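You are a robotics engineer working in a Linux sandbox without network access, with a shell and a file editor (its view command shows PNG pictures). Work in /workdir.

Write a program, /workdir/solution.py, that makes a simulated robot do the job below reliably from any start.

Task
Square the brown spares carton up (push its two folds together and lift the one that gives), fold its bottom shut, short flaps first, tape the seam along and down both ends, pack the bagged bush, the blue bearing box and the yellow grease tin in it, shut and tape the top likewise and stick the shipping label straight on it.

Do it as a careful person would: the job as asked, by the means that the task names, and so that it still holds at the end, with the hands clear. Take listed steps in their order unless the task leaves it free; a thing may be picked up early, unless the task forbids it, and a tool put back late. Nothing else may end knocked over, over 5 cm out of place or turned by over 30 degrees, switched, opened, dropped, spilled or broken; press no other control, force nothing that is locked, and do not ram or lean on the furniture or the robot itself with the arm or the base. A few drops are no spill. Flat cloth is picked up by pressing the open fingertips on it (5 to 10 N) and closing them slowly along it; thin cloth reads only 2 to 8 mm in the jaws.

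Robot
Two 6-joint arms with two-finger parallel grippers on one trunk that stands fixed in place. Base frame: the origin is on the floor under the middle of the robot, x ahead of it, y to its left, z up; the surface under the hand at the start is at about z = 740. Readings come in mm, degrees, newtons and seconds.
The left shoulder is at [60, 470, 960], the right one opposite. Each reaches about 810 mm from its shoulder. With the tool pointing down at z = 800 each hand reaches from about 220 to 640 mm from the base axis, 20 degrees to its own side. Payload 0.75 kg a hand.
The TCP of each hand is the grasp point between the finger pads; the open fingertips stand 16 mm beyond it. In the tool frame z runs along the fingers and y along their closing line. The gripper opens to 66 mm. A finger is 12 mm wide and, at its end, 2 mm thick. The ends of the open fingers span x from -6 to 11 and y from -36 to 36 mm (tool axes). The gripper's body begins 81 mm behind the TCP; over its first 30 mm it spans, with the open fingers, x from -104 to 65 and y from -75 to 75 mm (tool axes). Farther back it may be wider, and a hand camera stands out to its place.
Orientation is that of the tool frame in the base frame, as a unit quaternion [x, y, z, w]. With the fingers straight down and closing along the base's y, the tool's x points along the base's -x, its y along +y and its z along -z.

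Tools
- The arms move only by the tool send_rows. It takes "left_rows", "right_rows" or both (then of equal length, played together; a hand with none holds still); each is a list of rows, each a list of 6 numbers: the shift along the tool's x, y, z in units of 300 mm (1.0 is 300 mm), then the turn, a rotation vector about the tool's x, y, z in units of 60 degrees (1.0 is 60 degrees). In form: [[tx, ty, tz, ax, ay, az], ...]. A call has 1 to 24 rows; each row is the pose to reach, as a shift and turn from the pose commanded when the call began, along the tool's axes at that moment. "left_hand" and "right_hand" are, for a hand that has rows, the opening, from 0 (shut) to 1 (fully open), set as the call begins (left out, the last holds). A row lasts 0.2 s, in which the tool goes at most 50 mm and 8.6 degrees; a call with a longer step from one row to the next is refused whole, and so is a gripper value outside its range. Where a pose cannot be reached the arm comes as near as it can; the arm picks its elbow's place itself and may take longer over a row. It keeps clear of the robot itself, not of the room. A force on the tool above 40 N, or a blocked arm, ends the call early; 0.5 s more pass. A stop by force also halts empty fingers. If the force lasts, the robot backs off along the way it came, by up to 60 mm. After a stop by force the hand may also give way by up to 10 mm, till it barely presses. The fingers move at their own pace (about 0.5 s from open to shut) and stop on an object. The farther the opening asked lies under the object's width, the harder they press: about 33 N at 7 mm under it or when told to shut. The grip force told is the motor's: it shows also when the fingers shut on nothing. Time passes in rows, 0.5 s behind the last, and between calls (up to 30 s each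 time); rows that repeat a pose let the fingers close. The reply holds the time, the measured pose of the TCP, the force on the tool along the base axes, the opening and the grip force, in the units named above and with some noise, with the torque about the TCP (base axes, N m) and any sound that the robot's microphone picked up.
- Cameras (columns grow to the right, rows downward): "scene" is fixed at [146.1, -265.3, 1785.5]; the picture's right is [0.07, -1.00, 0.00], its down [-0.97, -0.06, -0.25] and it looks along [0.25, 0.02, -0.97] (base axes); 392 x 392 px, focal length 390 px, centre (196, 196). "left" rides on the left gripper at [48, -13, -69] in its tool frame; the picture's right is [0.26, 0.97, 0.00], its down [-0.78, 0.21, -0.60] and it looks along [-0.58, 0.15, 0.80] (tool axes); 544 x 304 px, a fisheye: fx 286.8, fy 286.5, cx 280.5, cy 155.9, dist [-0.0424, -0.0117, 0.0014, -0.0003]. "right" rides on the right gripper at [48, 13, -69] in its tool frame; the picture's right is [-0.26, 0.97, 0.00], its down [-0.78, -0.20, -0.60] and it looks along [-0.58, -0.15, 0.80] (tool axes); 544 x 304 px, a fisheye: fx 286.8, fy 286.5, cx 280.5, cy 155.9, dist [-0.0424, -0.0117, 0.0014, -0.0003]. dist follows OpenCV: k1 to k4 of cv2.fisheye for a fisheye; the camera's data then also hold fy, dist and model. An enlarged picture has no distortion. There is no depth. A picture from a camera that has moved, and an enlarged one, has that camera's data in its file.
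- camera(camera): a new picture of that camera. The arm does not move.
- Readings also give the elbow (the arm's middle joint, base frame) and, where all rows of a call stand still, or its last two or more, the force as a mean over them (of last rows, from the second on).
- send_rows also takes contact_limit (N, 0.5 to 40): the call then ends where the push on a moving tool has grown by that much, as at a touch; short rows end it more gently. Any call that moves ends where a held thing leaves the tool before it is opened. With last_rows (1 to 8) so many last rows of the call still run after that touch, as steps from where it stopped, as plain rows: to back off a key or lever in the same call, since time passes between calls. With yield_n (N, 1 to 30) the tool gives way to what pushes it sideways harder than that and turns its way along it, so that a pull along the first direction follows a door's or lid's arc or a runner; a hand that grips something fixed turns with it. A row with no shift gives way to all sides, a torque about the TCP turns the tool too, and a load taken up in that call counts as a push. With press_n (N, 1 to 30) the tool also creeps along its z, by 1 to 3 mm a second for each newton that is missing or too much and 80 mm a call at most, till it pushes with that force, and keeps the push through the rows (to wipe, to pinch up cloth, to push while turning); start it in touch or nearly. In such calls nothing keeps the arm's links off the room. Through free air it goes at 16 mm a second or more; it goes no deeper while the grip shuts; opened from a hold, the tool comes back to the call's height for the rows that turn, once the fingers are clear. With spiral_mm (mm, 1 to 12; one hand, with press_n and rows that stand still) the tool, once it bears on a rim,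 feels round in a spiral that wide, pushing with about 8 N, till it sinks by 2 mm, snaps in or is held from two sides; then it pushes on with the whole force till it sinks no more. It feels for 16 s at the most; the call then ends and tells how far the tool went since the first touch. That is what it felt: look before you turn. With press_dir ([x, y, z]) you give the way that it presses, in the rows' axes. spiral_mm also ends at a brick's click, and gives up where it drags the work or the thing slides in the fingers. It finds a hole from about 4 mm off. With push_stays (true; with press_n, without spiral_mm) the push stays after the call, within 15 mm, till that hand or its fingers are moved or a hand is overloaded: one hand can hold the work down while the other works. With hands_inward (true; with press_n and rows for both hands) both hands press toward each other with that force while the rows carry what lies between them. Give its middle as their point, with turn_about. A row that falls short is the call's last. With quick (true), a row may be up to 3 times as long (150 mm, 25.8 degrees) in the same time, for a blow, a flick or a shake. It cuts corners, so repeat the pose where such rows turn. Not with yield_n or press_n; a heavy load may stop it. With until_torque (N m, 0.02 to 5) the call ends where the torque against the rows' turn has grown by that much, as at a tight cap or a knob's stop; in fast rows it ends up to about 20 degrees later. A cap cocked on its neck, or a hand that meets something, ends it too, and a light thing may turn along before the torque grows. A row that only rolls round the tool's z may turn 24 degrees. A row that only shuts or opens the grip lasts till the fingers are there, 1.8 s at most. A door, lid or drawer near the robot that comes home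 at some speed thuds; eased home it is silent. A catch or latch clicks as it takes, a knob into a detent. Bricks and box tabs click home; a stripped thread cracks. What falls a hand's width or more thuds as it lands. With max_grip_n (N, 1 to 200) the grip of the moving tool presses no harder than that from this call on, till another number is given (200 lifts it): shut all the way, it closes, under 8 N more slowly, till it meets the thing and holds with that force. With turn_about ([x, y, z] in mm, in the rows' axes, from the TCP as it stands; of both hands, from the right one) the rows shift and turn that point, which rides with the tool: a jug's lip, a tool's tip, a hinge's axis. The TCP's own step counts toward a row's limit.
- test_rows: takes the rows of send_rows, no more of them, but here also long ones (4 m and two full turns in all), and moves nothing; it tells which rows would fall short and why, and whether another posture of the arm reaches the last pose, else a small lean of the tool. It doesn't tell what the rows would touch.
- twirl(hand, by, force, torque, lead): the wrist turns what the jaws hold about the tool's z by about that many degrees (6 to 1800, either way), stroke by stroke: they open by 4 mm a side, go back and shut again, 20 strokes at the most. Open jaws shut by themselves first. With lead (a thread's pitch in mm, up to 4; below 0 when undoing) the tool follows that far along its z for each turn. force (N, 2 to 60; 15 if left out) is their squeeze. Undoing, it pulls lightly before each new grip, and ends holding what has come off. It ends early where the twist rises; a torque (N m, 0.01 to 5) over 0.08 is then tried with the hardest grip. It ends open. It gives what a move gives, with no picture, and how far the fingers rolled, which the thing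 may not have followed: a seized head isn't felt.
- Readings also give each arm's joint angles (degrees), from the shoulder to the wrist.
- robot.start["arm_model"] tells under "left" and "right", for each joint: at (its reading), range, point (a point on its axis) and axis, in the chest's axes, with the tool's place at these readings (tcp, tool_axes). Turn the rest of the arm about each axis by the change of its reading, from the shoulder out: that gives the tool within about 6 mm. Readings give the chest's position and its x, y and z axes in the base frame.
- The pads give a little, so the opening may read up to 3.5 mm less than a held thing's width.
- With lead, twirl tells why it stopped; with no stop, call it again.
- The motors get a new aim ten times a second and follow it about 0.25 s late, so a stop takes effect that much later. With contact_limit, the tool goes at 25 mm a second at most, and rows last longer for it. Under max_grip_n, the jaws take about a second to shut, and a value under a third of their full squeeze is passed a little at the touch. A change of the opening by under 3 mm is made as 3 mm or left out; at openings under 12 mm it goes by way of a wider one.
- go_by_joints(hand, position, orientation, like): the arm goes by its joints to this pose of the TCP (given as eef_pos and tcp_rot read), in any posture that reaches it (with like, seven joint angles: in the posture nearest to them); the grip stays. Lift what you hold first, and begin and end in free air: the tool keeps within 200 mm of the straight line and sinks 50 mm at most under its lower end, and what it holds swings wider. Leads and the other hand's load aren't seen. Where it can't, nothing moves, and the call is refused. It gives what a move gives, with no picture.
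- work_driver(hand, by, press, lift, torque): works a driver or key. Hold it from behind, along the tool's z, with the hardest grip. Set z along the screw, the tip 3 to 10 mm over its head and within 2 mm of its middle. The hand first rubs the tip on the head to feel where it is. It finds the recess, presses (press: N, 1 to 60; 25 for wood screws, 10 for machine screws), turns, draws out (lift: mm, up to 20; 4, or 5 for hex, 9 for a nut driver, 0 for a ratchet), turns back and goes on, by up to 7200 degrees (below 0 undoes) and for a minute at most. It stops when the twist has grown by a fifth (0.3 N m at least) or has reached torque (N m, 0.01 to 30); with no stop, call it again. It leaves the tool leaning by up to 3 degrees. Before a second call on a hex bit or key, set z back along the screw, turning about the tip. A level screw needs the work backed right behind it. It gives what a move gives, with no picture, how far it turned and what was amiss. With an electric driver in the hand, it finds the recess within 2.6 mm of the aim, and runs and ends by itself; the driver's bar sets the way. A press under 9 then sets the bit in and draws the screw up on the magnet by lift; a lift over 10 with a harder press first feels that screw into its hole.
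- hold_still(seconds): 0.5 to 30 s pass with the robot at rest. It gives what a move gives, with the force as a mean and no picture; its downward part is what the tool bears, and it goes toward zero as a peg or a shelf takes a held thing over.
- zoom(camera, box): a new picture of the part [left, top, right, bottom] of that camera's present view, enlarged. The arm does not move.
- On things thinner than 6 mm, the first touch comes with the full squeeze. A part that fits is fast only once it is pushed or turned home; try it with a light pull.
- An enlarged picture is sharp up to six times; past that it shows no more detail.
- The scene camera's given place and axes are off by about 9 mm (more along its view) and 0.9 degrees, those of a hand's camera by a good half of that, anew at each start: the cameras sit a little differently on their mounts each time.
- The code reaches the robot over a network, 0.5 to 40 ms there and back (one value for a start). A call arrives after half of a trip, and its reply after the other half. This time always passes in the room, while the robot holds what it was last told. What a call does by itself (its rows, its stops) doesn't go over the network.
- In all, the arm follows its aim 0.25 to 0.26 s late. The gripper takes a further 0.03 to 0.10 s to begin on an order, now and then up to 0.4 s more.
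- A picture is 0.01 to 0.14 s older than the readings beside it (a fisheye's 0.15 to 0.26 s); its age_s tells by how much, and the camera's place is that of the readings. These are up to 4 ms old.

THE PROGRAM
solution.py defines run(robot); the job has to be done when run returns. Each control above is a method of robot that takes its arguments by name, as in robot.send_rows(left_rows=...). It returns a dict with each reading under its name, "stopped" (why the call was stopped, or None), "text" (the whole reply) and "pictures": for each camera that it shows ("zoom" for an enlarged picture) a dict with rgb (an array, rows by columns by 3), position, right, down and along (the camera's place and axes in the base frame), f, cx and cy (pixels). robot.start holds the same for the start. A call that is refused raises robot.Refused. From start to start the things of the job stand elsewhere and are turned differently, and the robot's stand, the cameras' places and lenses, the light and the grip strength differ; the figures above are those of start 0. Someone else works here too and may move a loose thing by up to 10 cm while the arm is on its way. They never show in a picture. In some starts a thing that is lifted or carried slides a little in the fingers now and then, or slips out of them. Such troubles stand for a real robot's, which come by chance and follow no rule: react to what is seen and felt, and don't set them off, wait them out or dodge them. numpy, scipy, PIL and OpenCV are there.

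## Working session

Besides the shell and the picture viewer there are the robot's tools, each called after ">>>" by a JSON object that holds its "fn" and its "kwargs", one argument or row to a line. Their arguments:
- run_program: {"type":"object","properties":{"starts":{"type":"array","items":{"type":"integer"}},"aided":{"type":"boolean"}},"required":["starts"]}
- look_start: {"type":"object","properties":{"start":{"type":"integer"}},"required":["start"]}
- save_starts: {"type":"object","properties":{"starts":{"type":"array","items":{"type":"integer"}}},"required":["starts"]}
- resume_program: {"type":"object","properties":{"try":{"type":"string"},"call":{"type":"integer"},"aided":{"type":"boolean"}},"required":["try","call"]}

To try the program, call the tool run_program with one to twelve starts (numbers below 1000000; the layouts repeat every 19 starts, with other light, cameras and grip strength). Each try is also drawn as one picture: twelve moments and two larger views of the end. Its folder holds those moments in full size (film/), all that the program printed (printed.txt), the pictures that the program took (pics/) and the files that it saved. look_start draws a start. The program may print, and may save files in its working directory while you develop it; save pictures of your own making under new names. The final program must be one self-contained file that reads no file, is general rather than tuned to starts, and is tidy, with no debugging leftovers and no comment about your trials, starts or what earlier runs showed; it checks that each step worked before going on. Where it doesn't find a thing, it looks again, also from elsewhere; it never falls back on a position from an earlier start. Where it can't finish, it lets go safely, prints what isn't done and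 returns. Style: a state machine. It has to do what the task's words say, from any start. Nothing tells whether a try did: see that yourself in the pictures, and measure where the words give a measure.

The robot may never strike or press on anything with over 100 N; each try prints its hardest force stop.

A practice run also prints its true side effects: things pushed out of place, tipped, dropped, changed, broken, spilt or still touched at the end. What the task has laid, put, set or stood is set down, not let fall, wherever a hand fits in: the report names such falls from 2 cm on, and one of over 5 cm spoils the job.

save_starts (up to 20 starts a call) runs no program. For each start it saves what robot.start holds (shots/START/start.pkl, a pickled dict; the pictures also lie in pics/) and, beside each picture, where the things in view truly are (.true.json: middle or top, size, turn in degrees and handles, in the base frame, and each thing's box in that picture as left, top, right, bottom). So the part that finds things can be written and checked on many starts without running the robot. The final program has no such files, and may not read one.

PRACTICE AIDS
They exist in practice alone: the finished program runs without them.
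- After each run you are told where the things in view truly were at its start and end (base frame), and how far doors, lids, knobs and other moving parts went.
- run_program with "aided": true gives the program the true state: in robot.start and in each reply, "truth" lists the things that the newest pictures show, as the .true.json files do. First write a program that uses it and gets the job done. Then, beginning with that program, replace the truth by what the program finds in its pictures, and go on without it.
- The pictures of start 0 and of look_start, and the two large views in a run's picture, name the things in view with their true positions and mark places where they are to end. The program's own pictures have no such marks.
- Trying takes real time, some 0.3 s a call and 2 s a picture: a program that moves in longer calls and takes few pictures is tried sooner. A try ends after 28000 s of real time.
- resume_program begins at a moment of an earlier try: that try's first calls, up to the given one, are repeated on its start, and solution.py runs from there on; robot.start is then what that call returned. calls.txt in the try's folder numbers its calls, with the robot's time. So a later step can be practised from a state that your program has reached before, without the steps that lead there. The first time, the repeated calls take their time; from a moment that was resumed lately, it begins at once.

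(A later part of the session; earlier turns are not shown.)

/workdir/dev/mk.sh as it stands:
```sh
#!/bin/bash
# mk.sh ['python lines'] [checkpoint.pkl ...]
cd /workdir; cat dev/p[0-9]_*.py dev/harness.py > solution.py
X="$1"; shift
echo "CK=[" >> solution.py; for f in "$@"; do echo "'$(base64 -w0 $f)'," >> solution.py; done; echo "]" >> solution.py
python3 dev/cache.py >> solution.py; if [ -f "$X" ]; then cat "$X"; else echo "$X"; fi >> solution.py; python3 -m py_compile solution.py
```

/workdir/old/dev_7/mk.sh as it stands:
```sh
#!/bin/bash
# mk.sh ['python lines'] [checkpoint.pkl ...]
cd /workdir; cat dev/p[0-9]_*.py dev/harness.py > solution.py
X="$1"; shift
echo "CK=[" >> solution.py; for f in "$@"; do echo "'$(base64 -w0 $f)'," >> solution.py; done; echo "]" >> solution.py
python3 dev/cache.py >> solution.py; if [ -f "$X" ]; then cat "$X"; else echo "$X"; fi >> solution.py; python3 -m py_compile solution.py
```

```bash
cd /workdir && cat dev/p9_job.py
```

```text
# ---------------------------------------------------------------- the job

LOOKOUTS = [V(x, y, TABLE) for x, y in ((350, 170), (380, -620), (520, 120), (330, -60), (500, -380), (300, -780), (300, 300))]
STEEP = [V(0, 0, -1), V(0.15, 0.1, -1)]
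FROM_ABOVE = [V(0, 0, -1), V(0.4, 0, -1), V(0.3, 0.5, -1), V(0.3, -0.5, -1)]
STEPS = ['square the carton', 'shut and tape its bottom', *(f'pack the {name}' for name in ITEMS), 'shut and tape its top', 'stick the label on']
TRIES, VISITS = 5, 20  # within a step: the most troubles in a state, and the most times that it is entered


class Job:
    """The state machine: each state looks, acts, checks and returns the next state."""

    def __init__(self, robot):
        self.rig = Rig(robot)
        self.calibrated = False
        self.done, self.visits, self.troubles, self.troubled = set(), Counter(), Counter(), False
        self.table = self.label = self.gun = None
        self.leaflet, self.feeder, self.items = [], [], {}
        self.place, self.angle, self.slide = None, FLAT, None  # the lying carton, and how far it is to slide in the squaring
        self.stance, self.work = None, None  # the squared carton, and where it should stand
        self.top, self.folds, self.tipped = TALL, np.zeros(4), -90  # the height and the flaps of the end that is next, and its tipping
        self.gun_home, self.gun_goal, self.then = None, None, None  # where the gun lay at first, where it is due, and what follows that
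        self.stroke = None  # while the gun is in the hand: where it was taken, its transit and its lean on the last wall
        self.held = None  # hand, name and way back of a thing to pack
        self.moved = None  # the thing that was last taken
        self.label_hold = None
        self.strips = self.regrips = 0  # strips of tape on this seam, and grips on the gun in a row that would not do

    def finish(self, step):
        self.done.add(step)
        self.visits, self.troubles = Counter(), Counter()

    # ------------------------------------------------------------ what stands where

    @property
    def posture(self):
        return self.top, self.folds, self.tipped

    @property
    def unpacked(self):
        return [name for name in ITEMS if f'pack the {name}' not in self.done]

    def blocks(self, *without):
        """The obstacles on the table besides the carton."""
        things = {name: [item_block(name, pose)] for name, pose in self.items.items() if not in_carton(pose)}
        things.update(leaflet=self.leaflet, feeder=self.feeder, gun=[] if self.gun is None else gun_blocks(self.gun))
        return [part for name, parts in things.items() if name not in without for part in parts]

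    def carton(self):
        if self.stance is not None:
            return [tipped_block(self.stance, *self.posture)]
        return [] if self.place is None else [tube_block(self.place, self.angle)]

    def park(self, hands=HANDS):
        for hand in hands:
            travel(self.rig, hand, parked(self.rig.arm[hand]), self.blocks() + self.carton())

    def views(self, near, size, hands):
        """Pictures of a place and then of the whole table, from ever more standpoints."""
        if near is not None:
            yield self.rig.look(near, size)
        yield self.rig.see('scene')
        for point in [near] * (near is not None) + LOOKOUTS:
            hand = min(hands, key=lambda hand: norm(point - SHOULDER[hand]))
            with suppress(Trouble):
                yield look_from(self.rig, hand, point, FROM_ABOVE, 380, self.blocks() + self.carton())

    def seek(self, what, find, near=None, size=400, hands=HANDS):
        """What find() makes out in the first picture that shows it."""
        for view in self.views(near, size, hands):
            found = find(view)
            if found is not None:
                return found
        raise Trouble(f'the {what} is not to be seen')

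    def locate_flat(self):
        self.park()
        self.place = self.seek('flat carton', flat_carton)
        self.place = self.seek('flat carton', flat_carton, lying(*self.place, FLAT)[:3, 3], 620)

    def locate_tube(self, angles):
        self.park()
        found = self.seek('carton', lambda view: find_tube(view, self.place, angles), lying(*self.place, 60)[:3, 3], 620)
        self.place, self.angle = found[:3], found[3]
        say('TUBE', found); tr(self.rig)  # DEV

    def locate_carton(self, hands=HANDS):
        self.park(hands)
        self.stance, self.tipped = self.seek('carton', lambda view: find_stance(view, self.stance, *self.posture),
                                             self.stance[:3, 3] + Z * self.top * 0.7, 520, hands)
        check_stance(self)  # DEV

    def locate_item(self, name):
        def find(view):
            """A thing that the carton hides in part would seem to stand elsewhere."""
            pose = find_item(view, name, self.table)
            sight = pose is not None and np.linspace(pose[:3, 3], view.pose[:3, 3], 80)
            return pose if pose is not None and gap(sight[sight[:, 2] > TABLE + 100], self.carton()) > 20 else None

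        self.items[name] = self.seek(name, find, self.items[name][:3, 3] if name in self.items else None)
        check_item(self, name)  # DEV

    def locate_label(self):
        rough = self.seek('label', lambda view: find_label(view, level(500, 0, TABLE + FEEDER_HEIGHT), 600, 900))
        self.label = self.seek('label', lambda view: find_label(view, rough, 240, 240), rough[:3, 3], 260)
        self.feeder = feeder_blocks(self.label)

    def locate_gun(self):
        """Find the gun, and look at it from close above until it lies in the picture's middle; twice if it seems to have fallen."""
        point, last = None if self.gun is None else apply(self.gun, GUN_MIDDLE), None
        for attempt in range(5):
            if point is None:
                point = self.seek('tape gun', lambda view: spot_red(view, self.table), hands=['right'])
            view = look_from(self.rig, 'right', point, FROM_ABOVE[attempt % 3:], 350, self.blocks() + self.carton(), WIDE_SIGHT)
            self.gun, aim = find_gun(view, self.table), point
            point = spot_red(view, self.table) if self.gun is None else apply(self.gun, GUN_MIDDLE)
            if self.gun is not None:
                if norm((point - aim)[:2]) < 60 and (lies_flat(self.gun) or last is not None and abs(last[2, 2] - self.gun[2, 2]) < 0.5):
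                    check_gun(self)  # DEV
                    return
                last = self.gun
        raise Trouble('the tape gun is not to be made out')

    # ------------------------------------------------------------ moving things

    def free_spots(self, name, sweep):
        """Places on the table for a thing, clear of the sweep and of all else; first those which both hands reach best."""
        blocks, spots = [TRUNK, *self.blocks(name), *self.carton()], []
        for spot in grid(level(380, 100), 320, 400, 20).reshape(-1, 3):
            room = min(gap(np.r_[spot + 20 * Z, 36][None], blocks), gap(sweep, [item_block(name, shift(*spot))]) - 10)
            if room > 15 and inside(self.table, spot) > 36 and norm(spot - self.items[name][:3, 3]) > 25:
                spots.append((norm(spot[:2] - V(320, 90)) + 4 * max(0, 45 - room), *spot[:2]))
        return [level(x, y, TABLE, 15 + 30 * (rank % 3)) for rank, (_, x, y) in enumerate(sorted(spots))]

    def plan_move(self, hand, name, source, target):
        stance = self.work if self.stance is None else self.stance
        carton = open_carton(stance, LOW + FLAP - CARD) if in_carton(target) else self.carton()
        return plan_carry(self.rig.arm[hand], name, source, target, self.blocks(name) + carton)

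    def walled_in(self, name):
        """Whether the standing carton would leave the hands hardly any room to take the thing."""
        blocks = self.blocks(*ITEMS) + [carton_block(self.work, LOW + FLAP)]
        return all(plan_carry(arm, name, self.items[name], self.items[name], blocks)[0] > 160 for arm in self.rig.arm.values())

    def berth(self, name):
        """The thing's place in the carton; another's, if its own is taken."""
        stance = self.work if self.stance is None else self.stance
        packed = [item_block(*item) for item in self.items.items() if in_carton(item[1])]
        return max((stance @ BERTHS[other] for other in (name, *ITEMS)), key=lambda T: min(gap(T[None, :3, 3] + 10 * Z, packed), 20))

    def close_in(self, hand, name, target):
        """Go and look at a thing from close by, until the hand has a way that puts it right between the jaws; that way and the plan."""
        rig, arm = self.rig, self.rig.arm[hand]
        for _ in range(3):
            source = self.items[name]
            _, plan = self.plan_move(hand, name, source, target)
            expect(plan, f'the {hand} hand finds no way to move the {name}')
            pick, above = plan[0]
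            travel(rig, hand, above, self.blocks() + self.carton())
            rig.grip({hand: 66}, 2)
            seen = find_item(rig.see(hand), name, self.table, source)
            self.items[name] = seen = source if seen is None else seen
            check_item(self, name)  # DEV
            off, across, askew = (seen - source)[:3, 3], (source @ pick)[:3, 1], (name == BOX) * wrap(heading(seen) - heading(source), 90)
            way = item_way(hand, name, shift(*across * (off @ across)) @ source @ turn(z=askew), pick, True)
            if norm(off) < 14 and abs(askew) < 15 and follow(arm, way, above) is not None:
                return way, plan
        raise Trouble(f'the {name} is not where it seems to be')

    def carry(self, hand, name, target):
        way, (_, (put, over)) = self.close_in(hand, name, target)
        self.held, self.moved = (hand, name, way), name
        grasp_item(self.rig, hand, name, way)
        travel(self.rig, hand, over, self.blocks(name) + self.carton())
        release_item(self.rig, hand, name, item_way(hand, name, target, put, False))
        self.held, self.items[name] = None, target

    def set_aside(self, name, sweep, handy):
        """Move a thing to a free spot; if handy, to one from which it can be packed. Tells whether there was one."""
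        source, spots = self.items[name], self.free_spots(name, sweep)
        if handy:
            costs = V(*(self.plan_move('right', name, spot, self.berth(name))[0] + rank for rank, spot in enumerate(spots[:45])))
            spots = [spots[rank] for rank in np.argsort(costs) if costs[rank] < np.inf]
        for spot in spots[:12] if handy else spots[:96:8]:
            cost, hand = min((self.plan_move(hand, name, source, spot)[0], hand) for hand in HANDS)
            if cost < np.inf:
                say('ASIDE', name, hand, source[:2, 3], spot[:2, 3], handy)  # DEV
                self.carry(hand, name, spot)
                return True
        return False

    def set_upright(self):
        """Stand the carton upright where it should stand. If the hands cannot turn it over on the way, only carry it there."""
        for angle in (180, 0) if self.tipped == -180 else (-self.tipped,):
            plan = plan_turn(self.rig, self.stance, self.work, self.posture, angle, self.blocks())
            if all(q is not None for _, _, q in plan.values()):
                turn_carton(self.rig, self.stance, self.work, plan, self.blocks() + self.carton())
                self.stance, self.tipped = self.work, self.tipped + angle
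                return
        raise Trouble('the arms find no clear way to turn the carton')

    def astray(self, strict=False):
        """Look at the carton, and set it back if it has wandered or tipped; tells whether it had. After a trouble, less will do."""
        self.locate_carton()
        off, (far, askew), self.troubled = local(self.work, self.stance), (12, 4) if strict or self.troubled else (45, 15), False
        if not self.tipped and norm(off[:2]) < far and abs(off[5] - 2) < askew:
            return False
        say('ASTRAY', off, self.tipped)  # DEV
        self.set_upright()
        return True

    def plan_taping(self, gun, stance, spare=6):
        return lies_flat(gun) and plan_gun(self.rig.arm['right'], gun, stance, self.top, self.blocks('gun', *ITEMS), spare)

    def move_gun(self, goal):
        """Bring the gun to the goal, or a step nearer to lying flat there."""
        say('NUDGE', self.gun[:2, 3], round(heading(self.gun)), self.gun[2, :3], '->', goal[:2, 3], round(heading(goal)))  # DEV
        blocks, self.gun_goal = self.blocks('gun') + self.carton(), goal
        if abs(self.gun[2, 2]) < 0.5:
            tip_gun(self.rig, self.gun, self.table, blocks)
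        else:
            (shift_gun if lies_flat(self.gun) else swing_gun)(self.rig, self.gun, goal, blocks)
            self.gun = goal

    def lay_gun_back(self):
        rig, (place, way, _) = self.rig, self.stroke
        nearest = int(np.argmin([norm(local(rig.aim('right'), T)) for T in way]))
        rig.move({'right': way[nearest::-1]}, step=25, swing=5.5, push={'right': gun_push(place, GRIP)})
        release_gun(rig, place)
        self.gun, self.gun_goal, self.stroke = place, None, None

    def set_gun_handy(self, stance, sweep, then):
        places = handy_gun_places(self.gun, self.table, self.blocks('gun') + self.carton(), sweep)
        goal = next((T for T in places[:6] if self.plan_taping(T, stance)), None)
        expect(goal is not None, 'there is no way to lead the tape gun over the carton')
        self.move_gun(goal)
        return self.lay_gun(goal, then)

    def lay_gun(self, goal, then):
        self.gun_goal, self.then = goal, then
        return self.place_gun

    # ------------------------------------------------------------ states: getting ready

    def survey(self):
        self.park()
        views = [self.rig.see(camera) for camera in ('scene', *HANDS)]
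        self.table = find_table(views)
        self.locate_label()
        self.leaflet = leaflet_blocks(find_leaflet(views[0], self.label))
        self.locate_flat()
        if not self.calibrated:
            return self.calibrate
        self.gun = find_gun(views[2], self.table)
        self.locate_gun()
        self.gun_home = self.gun
        for name in ITEMS:
            self.locate_item(name)
        return self.make_room

    def calibrate(self):
        calibrate(self.rig, self.place, self.blocks())
        self.calibrated = True
        return self.survey

    def make_room(self):
        """Move the gun, the things to pack and the flat carton until there is room to open the carton."""
        self.locate_flat()
        self.work = plan_stance(self.rig, self.table, self.blocks(*ITEMS))
        loose = [(50, gun_blocks(self.gun))] + [(12, [item_block(*item)]) for item in self.items.items()]
        goal, self.slide = plan_squaring(self.rig, self.place, self.table, self.blocks('gun', *ITEMS), loose)
        sweep = np.vstack([squaring_sweep(goal, self.slide), drag_sweep(self.place, goal), work_room(self.work)])
< truncated lines 275-289 >
...max(norm(before - goal) - 2, 8), 'the flat carton does not follow the hand')
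        return self.make_room

    # ------------------------------------------------------------ states: the carton

    def square(self):
        slide, self.slide = self.slide, None
        if slide is None:
            self.locate_tube((FLAT, 45, 85))
            if self.angle < 15:
                self.angle = FLAT
            slide = next((s for s in (0, 45, 90, 135) if gap(squaring_sweep(self.place, s), self.blocks()) > 6), 0)
        if self.angle < 72:
            self.place, self.angle = square_carton(self.rig, self.place, self.angle, slide, self.blocks()), 85
            self.locate_tube((85, 50))
        expect(72 < self.angle < 108, 'the carton springs back from square')
        self.stance = level(*lying(*self.place, self.angle)[:2, 3], TABLE, self.place[2])
        self.finish('square the carton')
        return self.stand_up

    def stand_up(self):
        """Stand the carton on its top flaps."""
        self.set_upright()
        return self.fold_shorts

    def fold_shorts(self):
        if self.astray():
            return self.fold_shorts
        fold_short_flaps(self.rig, self.stance, self.top, self.blocks())
        self.folds = V(42, 0, 42, 0)
        return self.crease_shorts

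    def crease_shorts(self):
        for flap, side in ((0, 1), (2, -1)):
            if self.folds[flap] < 90:
                if self.astray():
                    return self.crease_shorts
                crease_short_flap(self.rig, self.stance, self.top, side, self.blocks())
                self.folds[flap] = 95
        return self.ready_gun

    def ready_gun(self):
        """Before the left hand is tied up, see that carton and gun lie so that the right hand can tape."""
        if self.astray():
            return self.ready_gun
        self.locate_gun()
        if self.plan_taping(self.gun, self.stance):
            return self.fold_longs
        return self.ready_gun if self.astray(strict=True) else self.set_gun_handy(self.stance, work_room(self.stance), self.ready_gun)

    def fold_longs(self):
        self.locate_carton()
        fold_long_flaps(self.rig, self.stance, self.top, self.blocks())
        self.folds[:] = 90
        return self.take_gun

    # ------------------------------------------------------------ states: the tape

    def take_gun(self):
        """The left hand holds the flaps down meanwhile."""
        rig = self.rig
        self.locate_carton(['right'])
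        expect(abs(local(self.stance, rig.pose('left'))[0]) < 24, 'the left hand does not hold both flaps')
        self.locate_gun()
        plan = self.plan_taping(self.gun, self.stance, 0)
        expect(plan, 'the tape gun does not lie handy')
        lean, via, above = plan
        travel(rig, 'right', above, self.blocks() + self.carton())
        way, self.gun_goal = gun_transit(self.gun, stroke_way(self.stance, self.top, lean)[0], *via), self.gun
        grasp_gun(rig, self.gun)
        tilting, self.stroke, self.gun = gun_tilting(self.gun), (self.gun, way, lean), None
        rig.move({'right': tilting}, step=12, swing=4, push={'right': gun_push(tilting[-1] @ inv(GRIP), GRIP)})
        rig.move({'right': way}, step=25, swing=5.5, push={'right': gun_push(way[-1] @ inv(GRIP), GRIP)})
        return self.tape

    def tape(self):
        """See how the gun sits in the jaws; tape if it sits well, else take it anew. Where only the look fails again and again, tape."""
        rig = self.rig
        rig.stay(['right'], 1)
        expect(rig.width('right') > 10, 'the tape gun has slipped out of the jaws')
        grip = gun_in_hand(rig.see('right'), rig.pose('right'), GRIP)
        if grip is not None: say('   gun in hand: roller', apply(GRIP @ inv(grip), ROLLER) - ROLLER, local(GRIP, grip)); inhand(rig, grip)  # DEV
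        grip = GRIP if grip is None and self.regrips >= 3 else grip
        if grip is not None and norm(local(GRIP, grip)[:3]) < 12 and HANDLE[0] < rig.width('right') < HANDLE[1]:
            spares = {lean: spare_reach(rig.arm['right'], stroke_way(self.stance, self.top, lean, grip)) for lean in LAST_LEANS}
            if spares[LAST_LEANS[-1]] > -16:
                self.regrips = 0
                Stroke(rig, self.stance, self.top, grip).run(min(self.stroke[2], next((lean for lean in spares if spares[lean] > 4), LAST_LEANS[-1])))
                return self.return_gun
        print('tape: the tape gun has slid in the jaws')
        say('SLID')  # DEV
        self.regrips += 1
        self.lay_gun_back()
        return self.take_gun

    def return_gun(self):
        self.lay_gun_back()
        self.let_go('left')
        return self.check_tape

    def place_gun(self):
        """See that the gun lies flat at its goal, wherever it lies or has fallen; then go on."""
        if self.stance is not None:
            self.locate_carton()
        self.locate_gun()
        off = local(self.gun_goal, self.gun)
        if norm(off[:2]) > 25 or norm(off[3:]) > 12:
            self.move_gun(self.gun_goal)
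            return self.place_gun
        self.gun_goal = None
        return self.then

    def check_tape(self):
        if self.astray():
            return self.check_tape
        seam = self.stance[:3, 3] + Z * self.top
        view = self.rig.look(seam, 330)
        if unit(view.pose[:3, 3] - seam)[2] < cos(35):
            view = look_from(self.rig, 'right', seam, FROM_ABOVE, 330, self.blocks() + self.carton())
        keep(view, 'seam%d' % self.rig.robot.n)  # DEV
        shares = [taped(view, self.stance @ shift(z=self.top) @ turn(z=90), 2 * END - 12)]
        for hand, side in SIDE.items():
            wall = self.stance @ facing((0, side * END, self.top - 25), side * Y, X)
            directions = [self.stance[:3, :3] @ V(x, -side, -0.7) for x in (0, 0.35, -0.35, 0.7)]
            view = look_from(self.rig, hand, wall[:3, 3], directions, 230, self.blocks() + self.carton())
            keep(view, 'wall%d' % self.rig.robot.n)  # DEV
            shares.append(taped(view, wall, 40))
        say('TAPE', V(*shares) * 100)  # DEV
        self.strips += 1
        if shares[0] > 0.85 and min(shares) > 0.6:
            self.finish('shut and tape its ' + ('bottom' if self.top == TALL else 'top'))
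        else:
            print('check_tape: the tape does not cover the seam and both ends')
            if self.strips < 3:
                return self.ready_gun
            if shares[0] < 0.5:
                return None
        self.strips = 0
        return self.turn_over if self.top == TALL else self.lay_gun(self.gun_home, self.take_label)

    def turn_over(self):
        self.top, self.folds, self.tipped = LOW, np.zeros(4), -180
        self.set_upright()
        return self.pack

    # ------------------------------------------------------------ states: the contents

    def pack(self):
        """Pack the next thing, or first bring it within the right hand's reach."""
        if self.astray():
            return self.pack
        for name in self.unpacked:
            self.locate_item(name)
        for name in self.unpacked:
            if self.plan_move('right', name, self.items[name], self.berth(name))[1]:
                self.carry('right', name, self.berth(name))
                return self.check_packed
            if self.set_aside(name, work_room(self.stance), True):
                return self.pack
        expect(not self.unpacked, 'the hands find no way to pack the rest')
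        return self.fold_shorts

    def check_packed(self):
        """Look down into the carton. A thing that was set down in there and is nowhere else, lies hidden."""
        name = self.moved
        if name not in self.unpacked:
            return self.pack
        view = look_from(self.rig, 'right', self.stance[:3, 3] + 20 * Z, STEEP, 360, self.blocks() + self.carton())
        found = find_packed(view, name, self.stance)
        say('   PACKED', name, found is not None)  # DEV
        if found is not None:
            self.items[name] = found
            check_item(self, name)  # DEV
        elif in_carton(self.items[name]):
            self.park()
            with suppress(Trouble):
                self.locate_item(name)
        if in_carton(self.items[name]):
            self.finish(f'pack the {name}')
        return self.pack

    # ------------------------------------------------------------ states: the label

    def take_label(self):
        rig = self.rig
        if self.astray():
            return self.take_label
        self.locate_label()
        blocks = self.blocks() + self.carton()
        with suppress(Trouble):
            seen = find_label(look_from(rig, 'left', self.label[:3, 3], FROM_ABOVE, 230, blocks), self.label, 200, 160)
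            check_label(self, self.label); seen is None or check_label(self, seen)  # DEV
            self.label = self.label if seen is None else seen
        cost, (flip, aside, pitch, across), q = plan_label(rig.arm['left'], self.label, self.stance, self.blocks('feeder'))
        say('LABEL plan', round(min(cost, 999)), flip, aside, pitch, across)  # DEV
        expect(q is not None, 'the left arm finds no clear way to the label')
        self.label_hold = flip, aside, across
        travel(rig, 'left', q, blocks)
        peel_label(rig, peeling_way(self.label, flip, aside, pitch))
        rig.move({'left': laying_way(label_spot(self.stance, across), flip, aside)[0]}, step=25)
        return self.stick_label

    def stick_label(self):
        """See how the label hangs in the jaws; the left hand lays it on, the right one presses it down."""
        rig, (*hold, across) = self.rig, self.label_hold
        spot = label_spot(self.stance, across)
        rig.settle(['left'])
        hanging = hanging_label(spot)
        seen = find_label(rig.look(hanging[:3, 3], 300), hanging, 220, 180, 18)
        check_label(self, hanging); say('   hangs', seen is not None and local(hanging, seen))  # DEV
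        if seen is None and find_label(rig.look(self.label[:3, 3], 260), self.label, 200, 160) is not None:
            print('stick_label: the label is still on its feeder')
            self.let_go('left')
            return self.take_label
        _, y, _, _, _, yaw = np.zeros(6) if seen is None else local(hanging, seen)
        way = laying_way(spot @ inv(level(0, y * (abs(y) > 8), 0, yaw * (abs(yaw) > 4.5))), *hold)

        def make(*dabbing):
            return [dab_at(spot, x, z, *dabbing) for x, z in ((130, 90), (40, 30), (40, 0), (-50, 0))]

        dabbing, q = choose(rig.arm['right'], make, itertools.product((15, 30), (1, -1)), self.blocks(), 50)
        travel(rig, 'right', q, self.blocks() + self.carton())
        rig.grip({'right': 50}, 2)
        rig.move({'left': way[1:4]}, step=7)
        for x in (40, 15):
            dab(rig, spot, x, *dabbing)
        rig.move({'left': way[4]}, step=2, grip={'left': 14})
        rig.move({'left': way[5]}, step=5)
        rig.move({'left': way[6]}, step=20)
        for x in (-8, -30, -50):
            dab(rig, spot, x, *dabbing)
        rig.move({'right': shift(z=20) @ rig.aim('right')}, step=8, push={'right': NO_PUSH})
        withdraw(rig, 'right')
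        return self.check_label

    def check_label(self):
        self.locate_carton()
        lid = self.stance @ shift(z=self.top)
        label = self.seek('label', lambda view: find_label(view, lid @ turn(z=90), 280, 210), lid[:3, 3], 330)
        off = local(lid, label)
        say('LABEL', off); pic(self.rig, 'end', lid[:3, 3], 330); check_label(self, lid)  # DEV
        expect(abs(wrap(off[5], 90)) < 6, 'the label is askew')
        self.park()
        self.finish('stick the label on')
        return None

    # ------------------------------------------------------------ troubles

    def lift_out(self, hand):
        """Raise a hand that is in the carton straight out of it."""
        here = self.rig.aim(hand)
        if self.stance is not None and gap(hand_hull(here)[-2:, :3], self.carton()) < -8:
            with suppress(Trouble):
                self.rig.move({hand: shift(z=TABLE + self.top + FLAP + 10 - here[2, 3]) @ here}, step=20)

    def let_go(self, hand):
        """Take a hand off whatever it presses or holds."""
        rig, arm = self.rig, self.rig.arm[hand]
        if arm.push.any():
            with suppress(Trouble):
                rig.move({hand: shift(z=-20 * np.sign(arm.push[2])) @ arm.aim}, step=10, push={hand: NO_PUSH})
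        if rig.reading[hand + '_grasp_force'] > 5:
            with suppress(Trouble):
                rig.grip({hand: rig.width(hand) + 12})
        arm.load = NO_LOAD
        self.lift_out(hand)
        if arm.pose[2, 3] < TABLE + 300:
            withdraw(rig, hand)

    def put_down(self):
        """Lay what a hand still carries back where it was taken."""
        rig = self.rig
        if self.stroke and rig.width('right') > 10:
            rig.move({'right': shift(z=40) @ rig.aim('right')}, step=15, push={'right': gun_push(rig.aim('right') @ inv(GRIP), GRIP)})
            self.lay_gun_back()
        if self.held and rig.width(self.held[0]) > 25 and len(rig.arm[self.held[0]].load):
            hand, name, way = self.held
            self.lift_out(hand)
            withdraw(rig, hand, 100)
            travel(rig, hand, choose(rig.arm[hand], lambda: way, [()], [])[1], self.blocks(name) + self.carton())
            release_item(rig, hand, name, way)

    def clear_hands(self):
        with suppress(Trouble):
            self.put_down()
        self.stroke = self.held = None
        for hand in HANDS[::-1]:
            self.let_go(hand)
            with suppress(Trouble):
                self.park([hand])

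    def recover(self, state, trouble):
        """Let go safely after a trouble; returns the state to go on from, or None."""
        print(f'{state.__name__}: {trouble}')
        self.troubles[state.__name__] += 1
        self.troubled = True
        self.clear_hands()
        if self.troubles[state.__name__] >= TRIES:
            self.gun_goal = None
            return self.then if state == self.place_gun else None
        then = {self.stand_up: self.fold_shorts, self.fold_longs: self.ready_gun, self.take_gun: self.ready_gun, self.tape: self.check_tape,
                self.return_gun: self.check_tape, self.turn_over: self.pack, self.pack: self.check_packed,
                self.stick_label: self.check_label}.get(state, state)
        return then if self.gun_goal is None or state == self.place_gun else self.lay_gun(self.gun_goal, then)


def run(robot):
    job = Job(robot)
    state = job.survey
    while state and job.visits[state.__name__] < VISITS:
        job.visits[state.__name__] += 1
        try:
            state = state()
        except Trouble as trouble:
            state = job.recover(state, trouble)
    job.clear_hands()
    left = [step for step in STEPS if step not in job.done]
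    print('Not done: ' + '; '.join(left) if left else 'Done.')
```

```bash
cd /workdir && cp -r dev old/dev_8 && sed -n 272,292p dev/p9_job.py && dev/mk.sh 'CACHE=False' && (timeout 560 python3 dev/dry.py all 2>&1 | tail -40)
```

```text
        loose = [(50, gun_blocks(self.gun))] + [(12, [item_block(*item)]) for item in self.items.items()]
        goal, self.slide = plan_squaring(self.rig, self.place, self.table, self.blocks('gun', *ITEMS), loose)
        sweep = np.vstack([squaring_sweep(goal, self.slide), drag_sweep(self.place, goal), work_room(self.work)])
        if gap(squaring_sweep(goal, self.slide), gun_blocks(self.gun)) < ELBOW_ROOM or not self.plan_taping(self.gun, self.work):
            self.locate_gun()
            return self.set_gun_handy(self.work, sweep, self.make_room)
        for name, pose in self.items.items():
            in_the_way = gap(sweep, [item_block(name, pose)]) < ELBOW_ROOM
            if in_the_way or self.walled_in(name):
                self.locate_item(name)
                if self.set_aside(name, sweep, True) or self.set_aside(name, sweep, False):
                    return self.make_room
                expect(not in_the_way, f'the {name} cannot be moved')
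        if np.array_equal(goal, self.place):
            return self.square
        before, goal = self.place, drag_flat(self.rig, self.place, goal, self.blocks())
        self.locate_flat()
        expect(norm(self.place - goal) < max(norm(before - goal) - 2, 8), 'the flat carton does not follow the hand')
        return self.make_room

    # ------------------------------------------------------------ states: the carton
---- 16
STANCE plan [ 355. -185.] 29 20
PLAN [ 390. -258.    3.] -> [ 370. -235.    3.] 0 room, cost (31, 149)
ASIDE bagged bush right [390. -87.] [320. 100.] True
STANCE plan [ 355. -185.] 29 20
PLAN [ 390. -258.    3.] -> [ 370. -235.    3.] 0 room, cost (31, 137)
ASIDE yellow grease tin left [299. -51.] [240. 120.] True
STANCE plan [ 355. -185.] 29 20
PLAN [ 390. -258.    3.] -> [ 370. -235.    3.] 0 room, cost (31, 125)
CHOSE drag [ 370. -235.    3.] (15, (0, -85.0, 0, 0, 1))
STANCE plan [ 355. -185.] 29 20
PLAN [ 372.  -237.     3.5] -> [ 372.  -237.     3.5] 0 room, cost (37, 76)
LABEL plan 138 -1 0 25 -41
END t 821 calls 515 [] {}
---- 17
STANCE plan [ 370. -185.] 30 23
PLAN [ 406. -205.    9.] -> [ 340. -195.    0.] 0 room, cost (23, 171)
ASIDE bagged bush left [307. -25.] [280. 100.] True
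STANCE plan [ 370. -185.] 30 23
PLAN [ 406. -205.    9.] -> [ 340. -195.    0.] 0 room, cost (23, 159)
CHOSE drag [ 340. -195.    0.] (34, (-35, 75, 30, -65, 1)) (17, (0, -190, 0, 0, 1))
STANCE plan [ 370. -185.] 30 23
PLAN [ 342.  -197.     0.5] -> [ 342.  -197.     0.5] 0 room, cost (29, 68)
ASIDE blue bearing box left [303. 199.] [300. 120.] True
LABEL plan 204 1 -36 25 -41
END t 832 calls 517 [] {}
---- 18
STANCE plan [ 355. -185.] 29 21
PLAN [ 380. -111.   10.] -> [ 380. -111.   10.] 60 room, cost (27, 108)
NUDGE [ 444.7 -515.6] 10 [0. 0. 1.] -> [ 420. -600.] 10
STANCE plan [ 355. -185.] 29 20
PLAN [ 380. -111.   10.] -> [ 380. -111.   10.] 60 room, cost (27, 108)
ASIDE bagged bush left [367.  85.] [400. 100.] True
STANCE plan [ 355. -185.] 29 20
PLAN [ 380. -111.   10.] -> [ 380. -111.   10.] 60 room, cost (27, 96)
ASIDE blue bearing box left [273. 157.] [320.  80.] True
ASIDE yellow grease tin left [394. 191.] [320.  80.] True
NUDGE [ 420. -600.] 10 [0. 0. 1.] -> [ 444.7 -515.6] 10
LABEL plan 52 -1 0 25 -41
END t 880 calls 566 [] {}
```

```bash
cd /workdir && cat dev/p8_tool.py
```

```text
# ---------------------------------------------------------------- the tape gun

ROLLER, ROLLER_RADIUS, NOSE, GUN_WEIGHT = V(104, -60, 0), 12.0, V(118, -42, -27), 5.0
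GUN = V([0, 0, 0, 56], [90, -48, 0, 30], [-110, -27, 0, 18], [-172, -27, 0, 18])  # the gun as balls
HANDLE = (19.5, 24.5)  # what the jaws read on its handle
HANDLE_END, HANGING = V(-140, -27, 0), 262.0  # where it is taken to hang in the jaws, and how far it hangs down from there
WALL = END + ROLLER_RADIUS  # from the carton's middle to the roller on an end wall
TAIL = 57.0  # how far the tape runs down each end
# The steeper the gun points at a wall, the less it pries the jaws open. Under 59 degrees, its blade meets the last wall first.
FIRST_LEAN, LAST_LEANS = -50.0, (71, 67, 63, 59)
GUN_REACH = 572.0  # with the wrist farther out, the shoulder cannot lift the gun


def gun_blocks(gun):
    return [block(gun @ shift(x, y), *size) for x, y, size in
            ((0, 0, (108, 58)), (80, -42, (76, 62, 54)), (-120, -27, (140, 24, 30)))]


def gun_grip(tilt, flip, depth):
    return shift(-72, -27, -depth) @ turn(y=-tilt) @ DOWN @ turn(z=flip)


GRIP = gun_grip(35, 180, 11)  # the hand's pose on the gun while it tapes


def gun_at(y, z, lean):
    """The gun on its roller in a stance's frame, ready to roll to the left."""
    return shift(0, y, z) @ turn(x=-lean) @ facing((0, 0, 0), -X, -Y) @ shift(*-ROLLER)


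def gun_push(gun, grip, force=NO_PUSH):
    """What the hand exerts to bear the gun and to press its roller with this force."""
    hand = (gun @ grip)[:3, 3]
    torque = np.cross(apply(gun, ROLLER) - hand, force) + np.cross(apply(gun, V(-12, -10, 0)) - hand, GUN_WEIGHT * Z)
    return np.r_[force + GUN_WEIGHT * Z, torque / 1000]


def stroke_way(stance, top, lean, grip=GRIP):
    """The hand's way along the seam and back in outline, where the gun leans so on the last wall."""
    points = [(-WALL - 55, 45, 0), (-WALL - 30, -TAIL, FIRST_LEAN), (-WALL, -TAIL, FIRST_LEAN), (-WALL, 5, FIRST_LEAN), (-WALL, 14, -30),
              (-124, 19, 0), (-115, 15, 10), (10, 12, 18), (121, 12, 22), (WALL + 6, 8, lean), (WALL + 6, -TAIL, lean),
              (WALL, -TAIL, 22), (WALL + 24, -TAIL, 45), (WALL + 30, 50, 30), (0, 70, 15), (-WALL - 55, 45, 0)]
    return [stance @ gun_at(y, top + z, tilt) @ grip for y, z, tilt in points]


def spare_reach(arm, way):
    """How much farther out the wrist could bear the gun than it has to on this way."""
    return GUN_REACH - max(norm((apply(T, -WRIST * Z) - SHOULDER['right'] - arm.base)[:2]) for T in way)


def gun_approach(gun, grip=GRIP):
    return [shift(z=130) @ gun @ grip, shift(z=30) @ gun @ grip @ shift(z=-30), gun @ grip]


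def gun_tilting(gun):
    """The hand's way as it tilts the lying gun up on its nose; lifted flat, the gun would swivel in the jaws."""
    return [gun @ shift(*NOSE) @ turn(y=pitch) @ shift(*-NOSE) @ GRIP for pitch in (17, 34, 50)]


def gun_transit(gun, end, x, y, z, steeper):
    """The hand's way from above the tilted gun to the pose end; it swings round over x and y while the gun hangs nose down."""
    lifted = shift(z=30) @ gun_tilting(gun)[-1]
    swing = (bearing(end[:3, 1]) - bearing(lifted[:3, 1])) % 360
    turns = [turn(z=swing * t) @ shift(*-lifted[:3, 3]) @ lifted @ turn(y=-steeper * t) for t in np.linspace(0, 1, 5)]
    return [lifted] + [shift(x, y, z) @ T for T in turns] + [end]


def plan_gun(arm, gun, stance, top, blocks, spare):
    """The lean on the last wall and the transit that suit the stroke best, and the joints above the gun; None if nothing does."""
    def transit(via):
        return gun_transit(gun, stroke_way(stance, top, 0)[0], *via)

    def workable(lean):
        way = stroke_way(stance, top, lean)
        return (spare_reach(arm, way) > (spare if lean == LAST_LEANS[-1] else 12)
                and rate(arm, way, blocks, 22, follow(arm, transit(via), tilted)[-1])[1] is not None)

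    taking = gun_approach(gun) + gun_tilting(gun)
    starts = [(q, follow(arm, taking, q)[-1]) for q in arm.postures(taking[0]) if rate(arm, taking, blocks, 45, q)[1] is not None]
    if not starts or gap(hand_hull(gun @ GRIP, 45), [TRUNK]) < 8:
        return None
    arm.load, obstacles = carried(inv(GRIP), GUN), blocks + [carton_block(stance, top + 20)]
    vias = list(itertools.product((360, 420), (-540, -600), (960, 1030), (0, 25)))
    cost, via, above, tilted = min(((rate(arm, transit(via), obstacles, 22, tilted)[0] + via[2] / 4, via, above, tilted)
                                    for above, tilted in starts for via in vias), key=lambda entry: entry[0])
    lean = cost < np.inf and next(filter(workable, LAST_LEANS), None)
    arm.load = NO_LOAD
    say('   gun', lean, via, round(min(cost - 240, 999)), above.round())  # DEV
    return (lean, via, above) if lean else None


def handy_gun_places(gun, table, blocks, sweep):
    """Places for the gun, clear of the blocks and the sweep, where the hand has room to take it for taping; the nearest first."""
    places = [level(x, y, GUN_LEVEL, 10) for x in range(420, 541, 20) for y in range(-740, -559, 20)]
    places = [T for T in places if gap(hand_hull(T @ GRIP, 45), [TRUNK]) > 15 and gap(carried(T, GUN), blocks) > 20
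              and inside(table, carried(T, GUN)).min() > 25 and gap(sweep, gun_blocks(T)) > ELBOW_ROOM + 15]
    return sorted(places, key=lambda T: norm(T[:2, 3] - gun[:2, 3]))


def close_on_handle(rig, way):
    """From above the gun, close the right hand on its handle; no deeper than the table lets the fingertips go."""
    rig.move({'right': way[1]}, grip={'right': 45})
    rig.settle(['right'])
    rig.move({'right': shift(z=4) @ way[2]}, step=10, push={'right': -2 * Z})
    if rig.force('right')[2] < 11:
        rig.move({'right': way[2]})
    if rig.force('right')[2] > 18:
        rig.move({'right': shift(z=3) @ rig.aim('right')})
    show(rig, 'at', ['right'])  # DEV
    rig.grip({'right': 0}, 6)
    expect(HANDLE[0] < rig.width('right') < HANDLE[1], "the jaws missed the tape gun's handle")


def grasp_gun(rig, gun, grip=GRIP):
    close_on_handle(rig, gun_approach(gun, grip))
    rig.arm['right'].load = carried(inv(grip), GUN)


def lower(rig, hand, pose, heights, **options):
    """Lower the hand toward the pose, step by step, until its load rests on something; returns the height that is left."""
    for z in heights:
        rig.move({hand: shift(z=z) @ pose}, step=6, **options)
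        lag = rig.pose(hand)[2, 3] - rig.aim(hand)[2, 3]
        if lag > 6 and rig.force(hand)[2] > 6:
            break
    return z + lag


def release_gun(rig, gun, grip=GRIP):
    """From above its place, lay the gun down and let go."""
    way = gun_approach(gun, grip)
    rig.move({'right': shift(z=60) @ way[2]}, step=25, swing=5, push={'right': gun_push(gun, grip)})
    height = lower(rig, 'right', way[2], (42, 28, 14, 0))
    show(rig, 'down', ['right'])  # DEV
    rig.move({'right': shift(z=height) @ way[2]}, push={'right': NO_PUSH})
    rig.arm['right'].load = NO_LOAD
    rig.move({'right': [rig.aim('right')] * 3 + [shift(z=height) @ T for T in way[1::-1]]}, step=20, grip={'right': 45})


def shift_gun(rig, gun, goal, blocks):
    """Lift the flat gun a little, with a hand that stands more upright, and lay it down at the goal; it turns early or late."""
    def places(late):
        spot, facing_as = (goal, gun) if late else (gun, goal)
        return [shift(z=35) @ T for T in (gun, level(*apply(spot, GUN_MIDDLE), heading(facing_as)) @ shift(*-GUN_MIDDLE), goal)]

    def make(tilt, flip, late):
        grip = gun_grip(tilt, flip, 6)
        return gun_approach(gun, grip) + [T @ grip for T in places(late)] + gun_approach(goal, grip)[::-1]

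    crowded = [np.mean([max(0, 20 - gap(carried(T, GUN), [TRUNK, *blocks])) for T in dense(places(late))]) for late in (0, 1)]
    (tilt, flip, late), q = choose(rig.arm['right'], make, itertools.product((20, 10, 0), (180, 0), (0, 1)), blocks, 45,
                                   lambda tilt, flip, late: 10 * crowded[late] + 10 * (flip == 0))
    grip = gun_grip(tilt, flip, 6)
    travel(rig, 'right', q, blocks + gun_blocks(gun))
    grasp_gun(rig, gun, grip)
    for T, step in zip(places(late), (8, 25, 25)):
        rig.move({'right': T @ grip}, step=step, swing=5, push={'right': gun_push(T, grip)})
    release_gun(rig, goal, grip)


def tip_gun(rig, gun, table, blocks):
    """Take the gun that stands on its edge by the handle and tip it over: onto its plate, unless there is no room on that side."""
    x, y, z = apply(gun, HANDLE_END)

    def make(side, tilt, flip):
        hand = turn(z=heading(gun)) @ turn(y=-tilt) @ DOWN @ turn(z=flip)
        tipped = shift(x, y, z + 28) @ turn(*45 * np.cross(Z, side * gun[:3, 2])) @ hand
        return gun_approach(shift(x, y, z + 6), hand) + gun_approach(tipped, np.eye(4))[::-1]

    def dislike(side, *_):
        fallen = carried(shift(*70 * side * gun[:3, 2]) @ gun, GUN)
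        return 40 * (side > 0) + 5 * max(0, -min(gap(fallen, blocks), inside(table, fallen[0]) - 30))

    option, q = choose(rig.arm['right'], make, itertools.product((-1, 1), (25, 0, -20), (180, 0)), blocks, 55, dislike)
    way = make(*option)
    travel(rig, 'right', q, blocks + gun_blocks(gun))
    rig.move({'right': way[1:3]}, step=15, grip={'right': 60})
    rig.grip({'right': 0}, 5)
    rig.move({'right': way[3]}, swing=4)
    swung(rig)  # DEV
    rig.move({'right': way[3:4] * 3 + way[4:]}, step=15, grip={'right': 55})


def swing_gun(rig, gun, goal, blocks):
    """Lift the gun that lies on its back by its handle's end till it hangs, and lay it down the other way; it swivels in the jaws."""
    def hand(gun, ahead, height, tilt, flip):
        return level(*apply(gun, HANDLE_END)[:2], TABLE + height, heading(gun)) @ shift(ahead) @ turn(y=-tilt) @ DOWN @ turn(z=flip)

    def make(tilt, flip, back):
        taking = gun_approach(hand(gun, 0, 21, tilt, flip), np.eye(4))
        lifting = [hand(gun, *point, flip) for point in ((40, 110, tilt), (130, 250, 20), (150, 330, 25), (150, 330, 0))]
        laying = [hand(goal, HANGING * (1 - cos(a)) + back, HANGING * sin(a) + 42 * cos(a), min(a, 30), flip + 180) for a in range(90, -1, -15)]
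        turning = [hand(goal, HANGING + back, 330, lean, flip + 180) for lean in (0, 30)]
        return taking + lifting + turning + laying + gun_approach(laying[-1], np.eye(4))[1::-1]

    option, q = choose(rig.arm['right'], make, itertools.product((25, 0, -20), (180, 0), (0, 50, -50)), blocks, 45, lambda *option: abs(option[2]))
    way = make(*option)
    travel(rig, 'right', q, blocks + gun_blocks(gun))
    close_on_handle(rig, way)
    rig.move({'right': way[3:9]}, step=20, swing=5, push={'right': GUN_WEIGHT * Z})
    rig.move({'right': way[9:-2]}, step=12, push={'right': NO_PUSH})
    swung(rig)  # DEV
    rig.move({'right': [rig.aim('right')] * 3 + way[-2:]}, step=20, grip={'right': 45})


def corner_hold(stance, top, lift=0.0):
    """The left hand on the far flap's corner, out of the gun's way."""
    head = V(sin(40), cos(40), 0)
    return stance @ tips_at(V(58, 85, top + 3 + lift), -head * sin(58) - Z * cos(58), V(head[1], -head[0], 0))


class Stroke:
    """The gun's roller, led over a carton by its y, its height over the top and the gun's lean."""

    def __init__(self, rig, stance, top, grip):
        self.rig, self.stance, self.top, self.grip = rig, stance, top, grip
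        self.width = rig.width('right')

    def go(self, points, force=(0, 0), step=4):
        guns = [self.stance @ gun_at(y, self.top + z, lean) for y, z, lean in points]
        push = gun_push(guns[-1], self.grip, self.stance[:3, :3] @ V(0, *force))
        self.rig.move({'right': [gun @ self.grip for gun in guns]}, step=step, swing=5, push={'right': push})
        say('#', self.rig.robot.n, V(*points[-1]), V(*force), 'roller', self.roller(), 'w', self.rig.width('right'), 'felt %.1f' % self.felt(np.sign(points[-1][0])), 'L', apply(inv(self.stance), self.rig.pose('left')[:3, 3]).round())  # DEV

    def roller(self):
        return apply(inv(self.stance) @ self.rig.pose('right') @ inv(self.grip), ROLLER) - self.top * Z

    def felt(self, side):
        """The roller's push on an end wall, from the twist in the wrist."""
        tool = self.rig.pose('right')
        free, pressing = (gun_push(tool @ inv(self.grip), self.grip, -side * force * self.stance[:3, 1])[3:] @ tool[:3, 2]
                          for force in (0, 1))
        return (-V(*self.rig.reading['right_torque']) @ tool[:3, 2] - free) / (pressing - free)

    def on_wall(self, side, y, heights, lean):
        """Roll along an end wall, hard enough for the tape to stick but not to pry the jaws open; returns the wall's y."""
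        push, wall, farthest = 5.0, None, side * y - 25
        for z in heights:
            for _ in range(6):
                self.go([(y, z, lean)] * 2, (-side * push, 0))
                expect(abs(self.roller()[2] - z) < 14, "the gun is caught on the carton's edge")
                felt = self.felt(side)
                if felt < 2:
                    y -= side * 5
                    expect(side * y >= farthest, "the roller does not meet the carton's end")
                    continue
                wall = wall or self.roller()[1] + side * felt
                if felt > 4.9 or self.rig.width('right') > self.width + 0.5:
                    break
                push = min(push + min(1.2 * (5.4 - felt), 2.5), 12)
        return wall

    def over_edge(self, y, lean):
        """Bring the roller down beside the last wall, farther out for as long as the edge holds the gun up; returns the wall's y."""
        for y in y + V(0, 7, 14):
            self.go([(y + 2, 12, 45), (y + 8, 8, lean), (y + 8, -17, lean)])
            if self.roller()[2] < -10 and self.felt(1) > -1.7:
                return y
        raise Trouble("the gun is caught on the carton's edge")

    def on_top(self, *points):
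        """Roll along the top to each y and lean, always at the height at which the roller bears; hop over what holds it up."""
        for y, lean in points:
            for _ in range(3):
                self.go([(y, np.clip(self.roller()[2], 2, 22), lean)], (0, -9), 8)
                _, held, height = self.roller()
                if y - held < 18:
                    break
                self.go([(held, height + 12, lean), (held + 12, height + 12, lean)])
                self.go([(held + 12, height + 2, lean)] * 2, (1, -9))
            else:
                raise Trouble('the roller is stuck on the seam')

    def run(self, lean):
        """Tape up the right end, along the seam and down the left end, and cut; the left hand holds the carton."""
        rig, stance, top = self.rig, self.stance, self.top
        rig.stay(['left'], push={'left': -16 * Z})
        expect(abs(rig.pose('left')[2, 3] - rig.aim('left')[2, 3]) < 12, 'the long flaps do not lie flat')
        self.go([(-WALL - 30, -TAIL, FIRST_LEAN)], step=15)
        self.go([(-WALL - 6, -TAIL, FIRST_LEAN)], step=6)
        off = np.clip(self.on_wall(-1, -WALL, (-TAIL, -40, -20, -4), FIRST_LEAN) + WALL, -8, 8)
        self.go([(off - WALL, 5, FIRST_LEAN), (off - WALL, 14, -30), (off - 124, 19, 0), (off - 104, 19, 10)])
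        self.go([(off - 104, 14, 10)] * 3, (1, -9))
        self.on_top((-75, 14), (-30, 17), (10, 18))
        rig.move({'left': shift(*stance[:3, :3] @ V(0, 5, 25)) @ rig.aim('left')}, step=10, push={'left': NO_PUSH})
        rig.move({'left': [corner_hold(stance, top, 30), corner_hold(stance, top, 8)]}, step=20, swing=3, grip={'left': 20})
        rig.move({'left': corner_hold(stance, top)}, step=5)
        rig.stay(['left'], push={'left': -16 * Z})
        self.on_top((50, 20), (90, 22), (off + 129, 22))
        self.go([(off + 129, 14, 26)])
        wall = self.on_wall(1, self.over_edge(off + WALL, lean), (-17, -31, -45, -TAIL), lean)
        self.go([(wall + 2, -TAIL, 37), (wall + 6, 5 - TAIL, 22)], (-3, 0))
        self.go([(wall + 24, 5 - TAIL, 45)], step=5)
        self.go([(wall + 30, -20, 45), (wall + 30, 50, 30)], step=8)
        self.go([(0, 70, 15), (-WALL - 55, 45, 0)], step=25)


# ---------------------------------------------------------------- the things to pack

PACKING_LEAN = 28


def item_block(name, pose):
    width, height = ITEMS[name]
    return block(pose @ shift(z=height / 2), *[width] * (1 + (name == BOX)), height)


def item_grip(name, turned, lean):
    height = ITEMS[name][1]
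    tips = height / 3
    return turn(z=turned) @ shift(z=(height + tips) / 2) @ turn(y=-lean) @ DOWN @ shift(-3, 0, (height - tips) / 2 - 16)


def in_carton(pose):
    return pose[2, 3] > TABLE + 1


def item_way(hand, name, pose, grip, looking):
    """The hand's way down to a thing at this pose; it begins clear of the carton, or where the camera sees the thing."""
    T = pose @ grip
    if in_carton(pose):
        return [shift(z=2 * OPEN_END - 30) @ T, shift(z=30) @ T, T]
    return [aimed(hand, T, pose[:3, 3], 215) if looking else shift(z=90) @ T, shift(z=35) @ T, T]


def plan_carry(arm, name, source, target, blocks):
    """The cost of the least awkward grips on a thing at its old and its new place; these, each with the joints above it, or None."""
    def rated(pose, lean, step, looking):
        grips = [item_grip(name, turned, lean) for turned in range(0, 360, step)]
        return min(((*rate(arm, item_way(arm.hand, name, pose, grip, looking), blocks, 66 if looking else ITEMS[name][0] + 8), grip)
                    for grip in grips), key=lambda entry: entry[0])

    best = np.inf, None
    for lean in (PACKING_LEAN,) if in_carton(target) else (0, 15, 30, 45):
        pick = rated(source, lean, 90 if name == BOX else 30, True)
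        put = pick[1] is not None and rated(target, lean, 360 if in_carton(target) else 90 if name == BOX else 30, False)
        if put and pick[0] + put[0] < best[0]:
            best = pick[0] + put[0], (pick[:0:-1], put[:0:-1])
    say('CARRY', arm.hand, name, round(min(best[0], 999)), *[w[1].round() for w in best[1] or []])  # DEV
    return best


def grasp_item(rig, hand, name, way):
    rig.move({hand: way[1]}, step=25)
    rig.settle([hand])
    rig.move({hand: way[2]}, step=10)
    show(rig, 'at', [hand])  # DEV
    expect(rig.pose(hand)[2, 3] - way[2][2, 3] < 9, f'the fingers came down on the {name}')
    rig.grip({hand: 0}, 5)
    expect(any(-8 < rig.width(hand) - size < 6 for size in ITEMS[name]), f'the jaws missed the {name}')
    rig.arm[hand].load = V([0, 0, 10, 36])
    rig.move({hand: way[1::-1]}, step=20)


def release_item(rig, hand, name, way):
    rig.move({hand: shift(z=15) @ way[1]}, step=20)
    rig.settle([hand], 3, 1)
    height = lower(rig, hand, way[2], (24, 10, -3))
    show(rig, 'down', [hand])  # DEV
    expect(rig.width(hand) > 12, f'the {name} has slipped out of the jaws')
    rig.arm[hand].load = NO_LOAD
    rig.move({hand: [shift(z=max(height, -3)) @ way[2]] * 4}, grip={hand: rig.width(hand) + 10})
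    rig.move({hand: [shift(z=15) @ way[1], way[0]]}, step=20)


# ---------------------------------------------------------------- the label

PINCH = -45.0  # where the jaws take the label's free end


def feeder_blocks(label):
    """The feeder, and the label as low as its free end may be brushed down."""
    return [block(label @ shift(26, 0, -FEEDER_HEIGHT / 2), 118, 120, FEEDER_HEIGHT), block(label @ shift(z=-8), *LABEL, 4)]


def label_spot(stance, across):
    """The label's pose on the shut carton, beside the seam."""
    return stance @ shift(across, 0, LOW) @ turn(z=-90)


def label_pinch(label, x, z, flip, aside, pitch):
    """The fingertips at x and z from the label's pinched spot, one over the other; they bend the label, but do not twist it."""
    return label @ shift(PINCH + x, 0, z) @ turn(y=pitch) @ turn(z=aside) @ tips_at(V(0, 0, 0), X, flip * Z)


def peeling_way(label, *hold):
    return [label_pinch(label, x, z, *hold) for x, z in ((-32, 70), (-32, 0), (0, 0), (-15, 25), (-65, 80), (-65, 170))]


def laying_way(label, *hold):
    return [label_pinch(label, x, z, *hold, pitch) for x, z, pitch in
            ((25, 110, 25), (25, 60, 25), (15, 35, 25), (8, 12, 27), (8, 17, 27), (-25, 17, 27), (-85, 80, 27))]


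def plan_label(arm, label, stance, blocks):
    """The cost, the hold, the place across the seam and the first joints of the least awkward way to bring the label to the carton."""
    def make(flip, aside, pitch, across):
        return peeling_way(label, flip, aside, pitch) + laying_way(label_spot(stance, across), flip, aside)[:2]

    options = itertools.product((1, -1), (0, -12, -24, -36), (25, 37, 49), (41, -41))
    return best_of(arm, make, options, blocks + [carton_block(stance, LOW)], 28, lambda flip, aside, pitch, across: (pitch - 25) ** 2 / 8 - aside)


def hanging_label(spot):
    """The label's pose in the jaws, at the start of its laying."""
    return spot @ shift(PINCH + 25, 0, 110) @ turn(y=39) @ shift(-PINCH)


def peel_label(rig, way):
    rig.move({'left': way[1]}, step=20, grip={'left': 28})
    rig.settle(['left'])
    rig.move({'left': way[2]}, step=8)
    with suppress(Trouble):  # a label that shifts between the shutting jaws counts as a lost load
        rig.grip({'left': 0}, 5)
    rig.move({'left': way[3]}, step=6, grip={'left': 0})
    rig.move({'left': way[4]}, step=10)
    rig.move({'left': way[5]}, step=25)


def dab_at(label, x, z, lean, flip):
    """The right fingertips over a line across the label."""
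    return label @ tips_at(V(x, 0, z + 5 * sin(lean)), V(-sin(lean), 0, -cos(lean)), flip * Y)


def dab(rig, label, x, *hold):
    """Press the label down with the right fingertips, and keep them there."""
    if rig.arm['right'].push.any():
        rig.move({'right': shift(z=15) @ rig.aim('right')}, step=8, push={'right': NO_PUSH})
    rig.move({'right': dab_at(label, x, 16, *hold)}, step=20)
    rig.move({'right': dab_at(label, x, 0, *hold)}, step=6)
    rig.stay(['right'], push={'right': -8 * Z})
```

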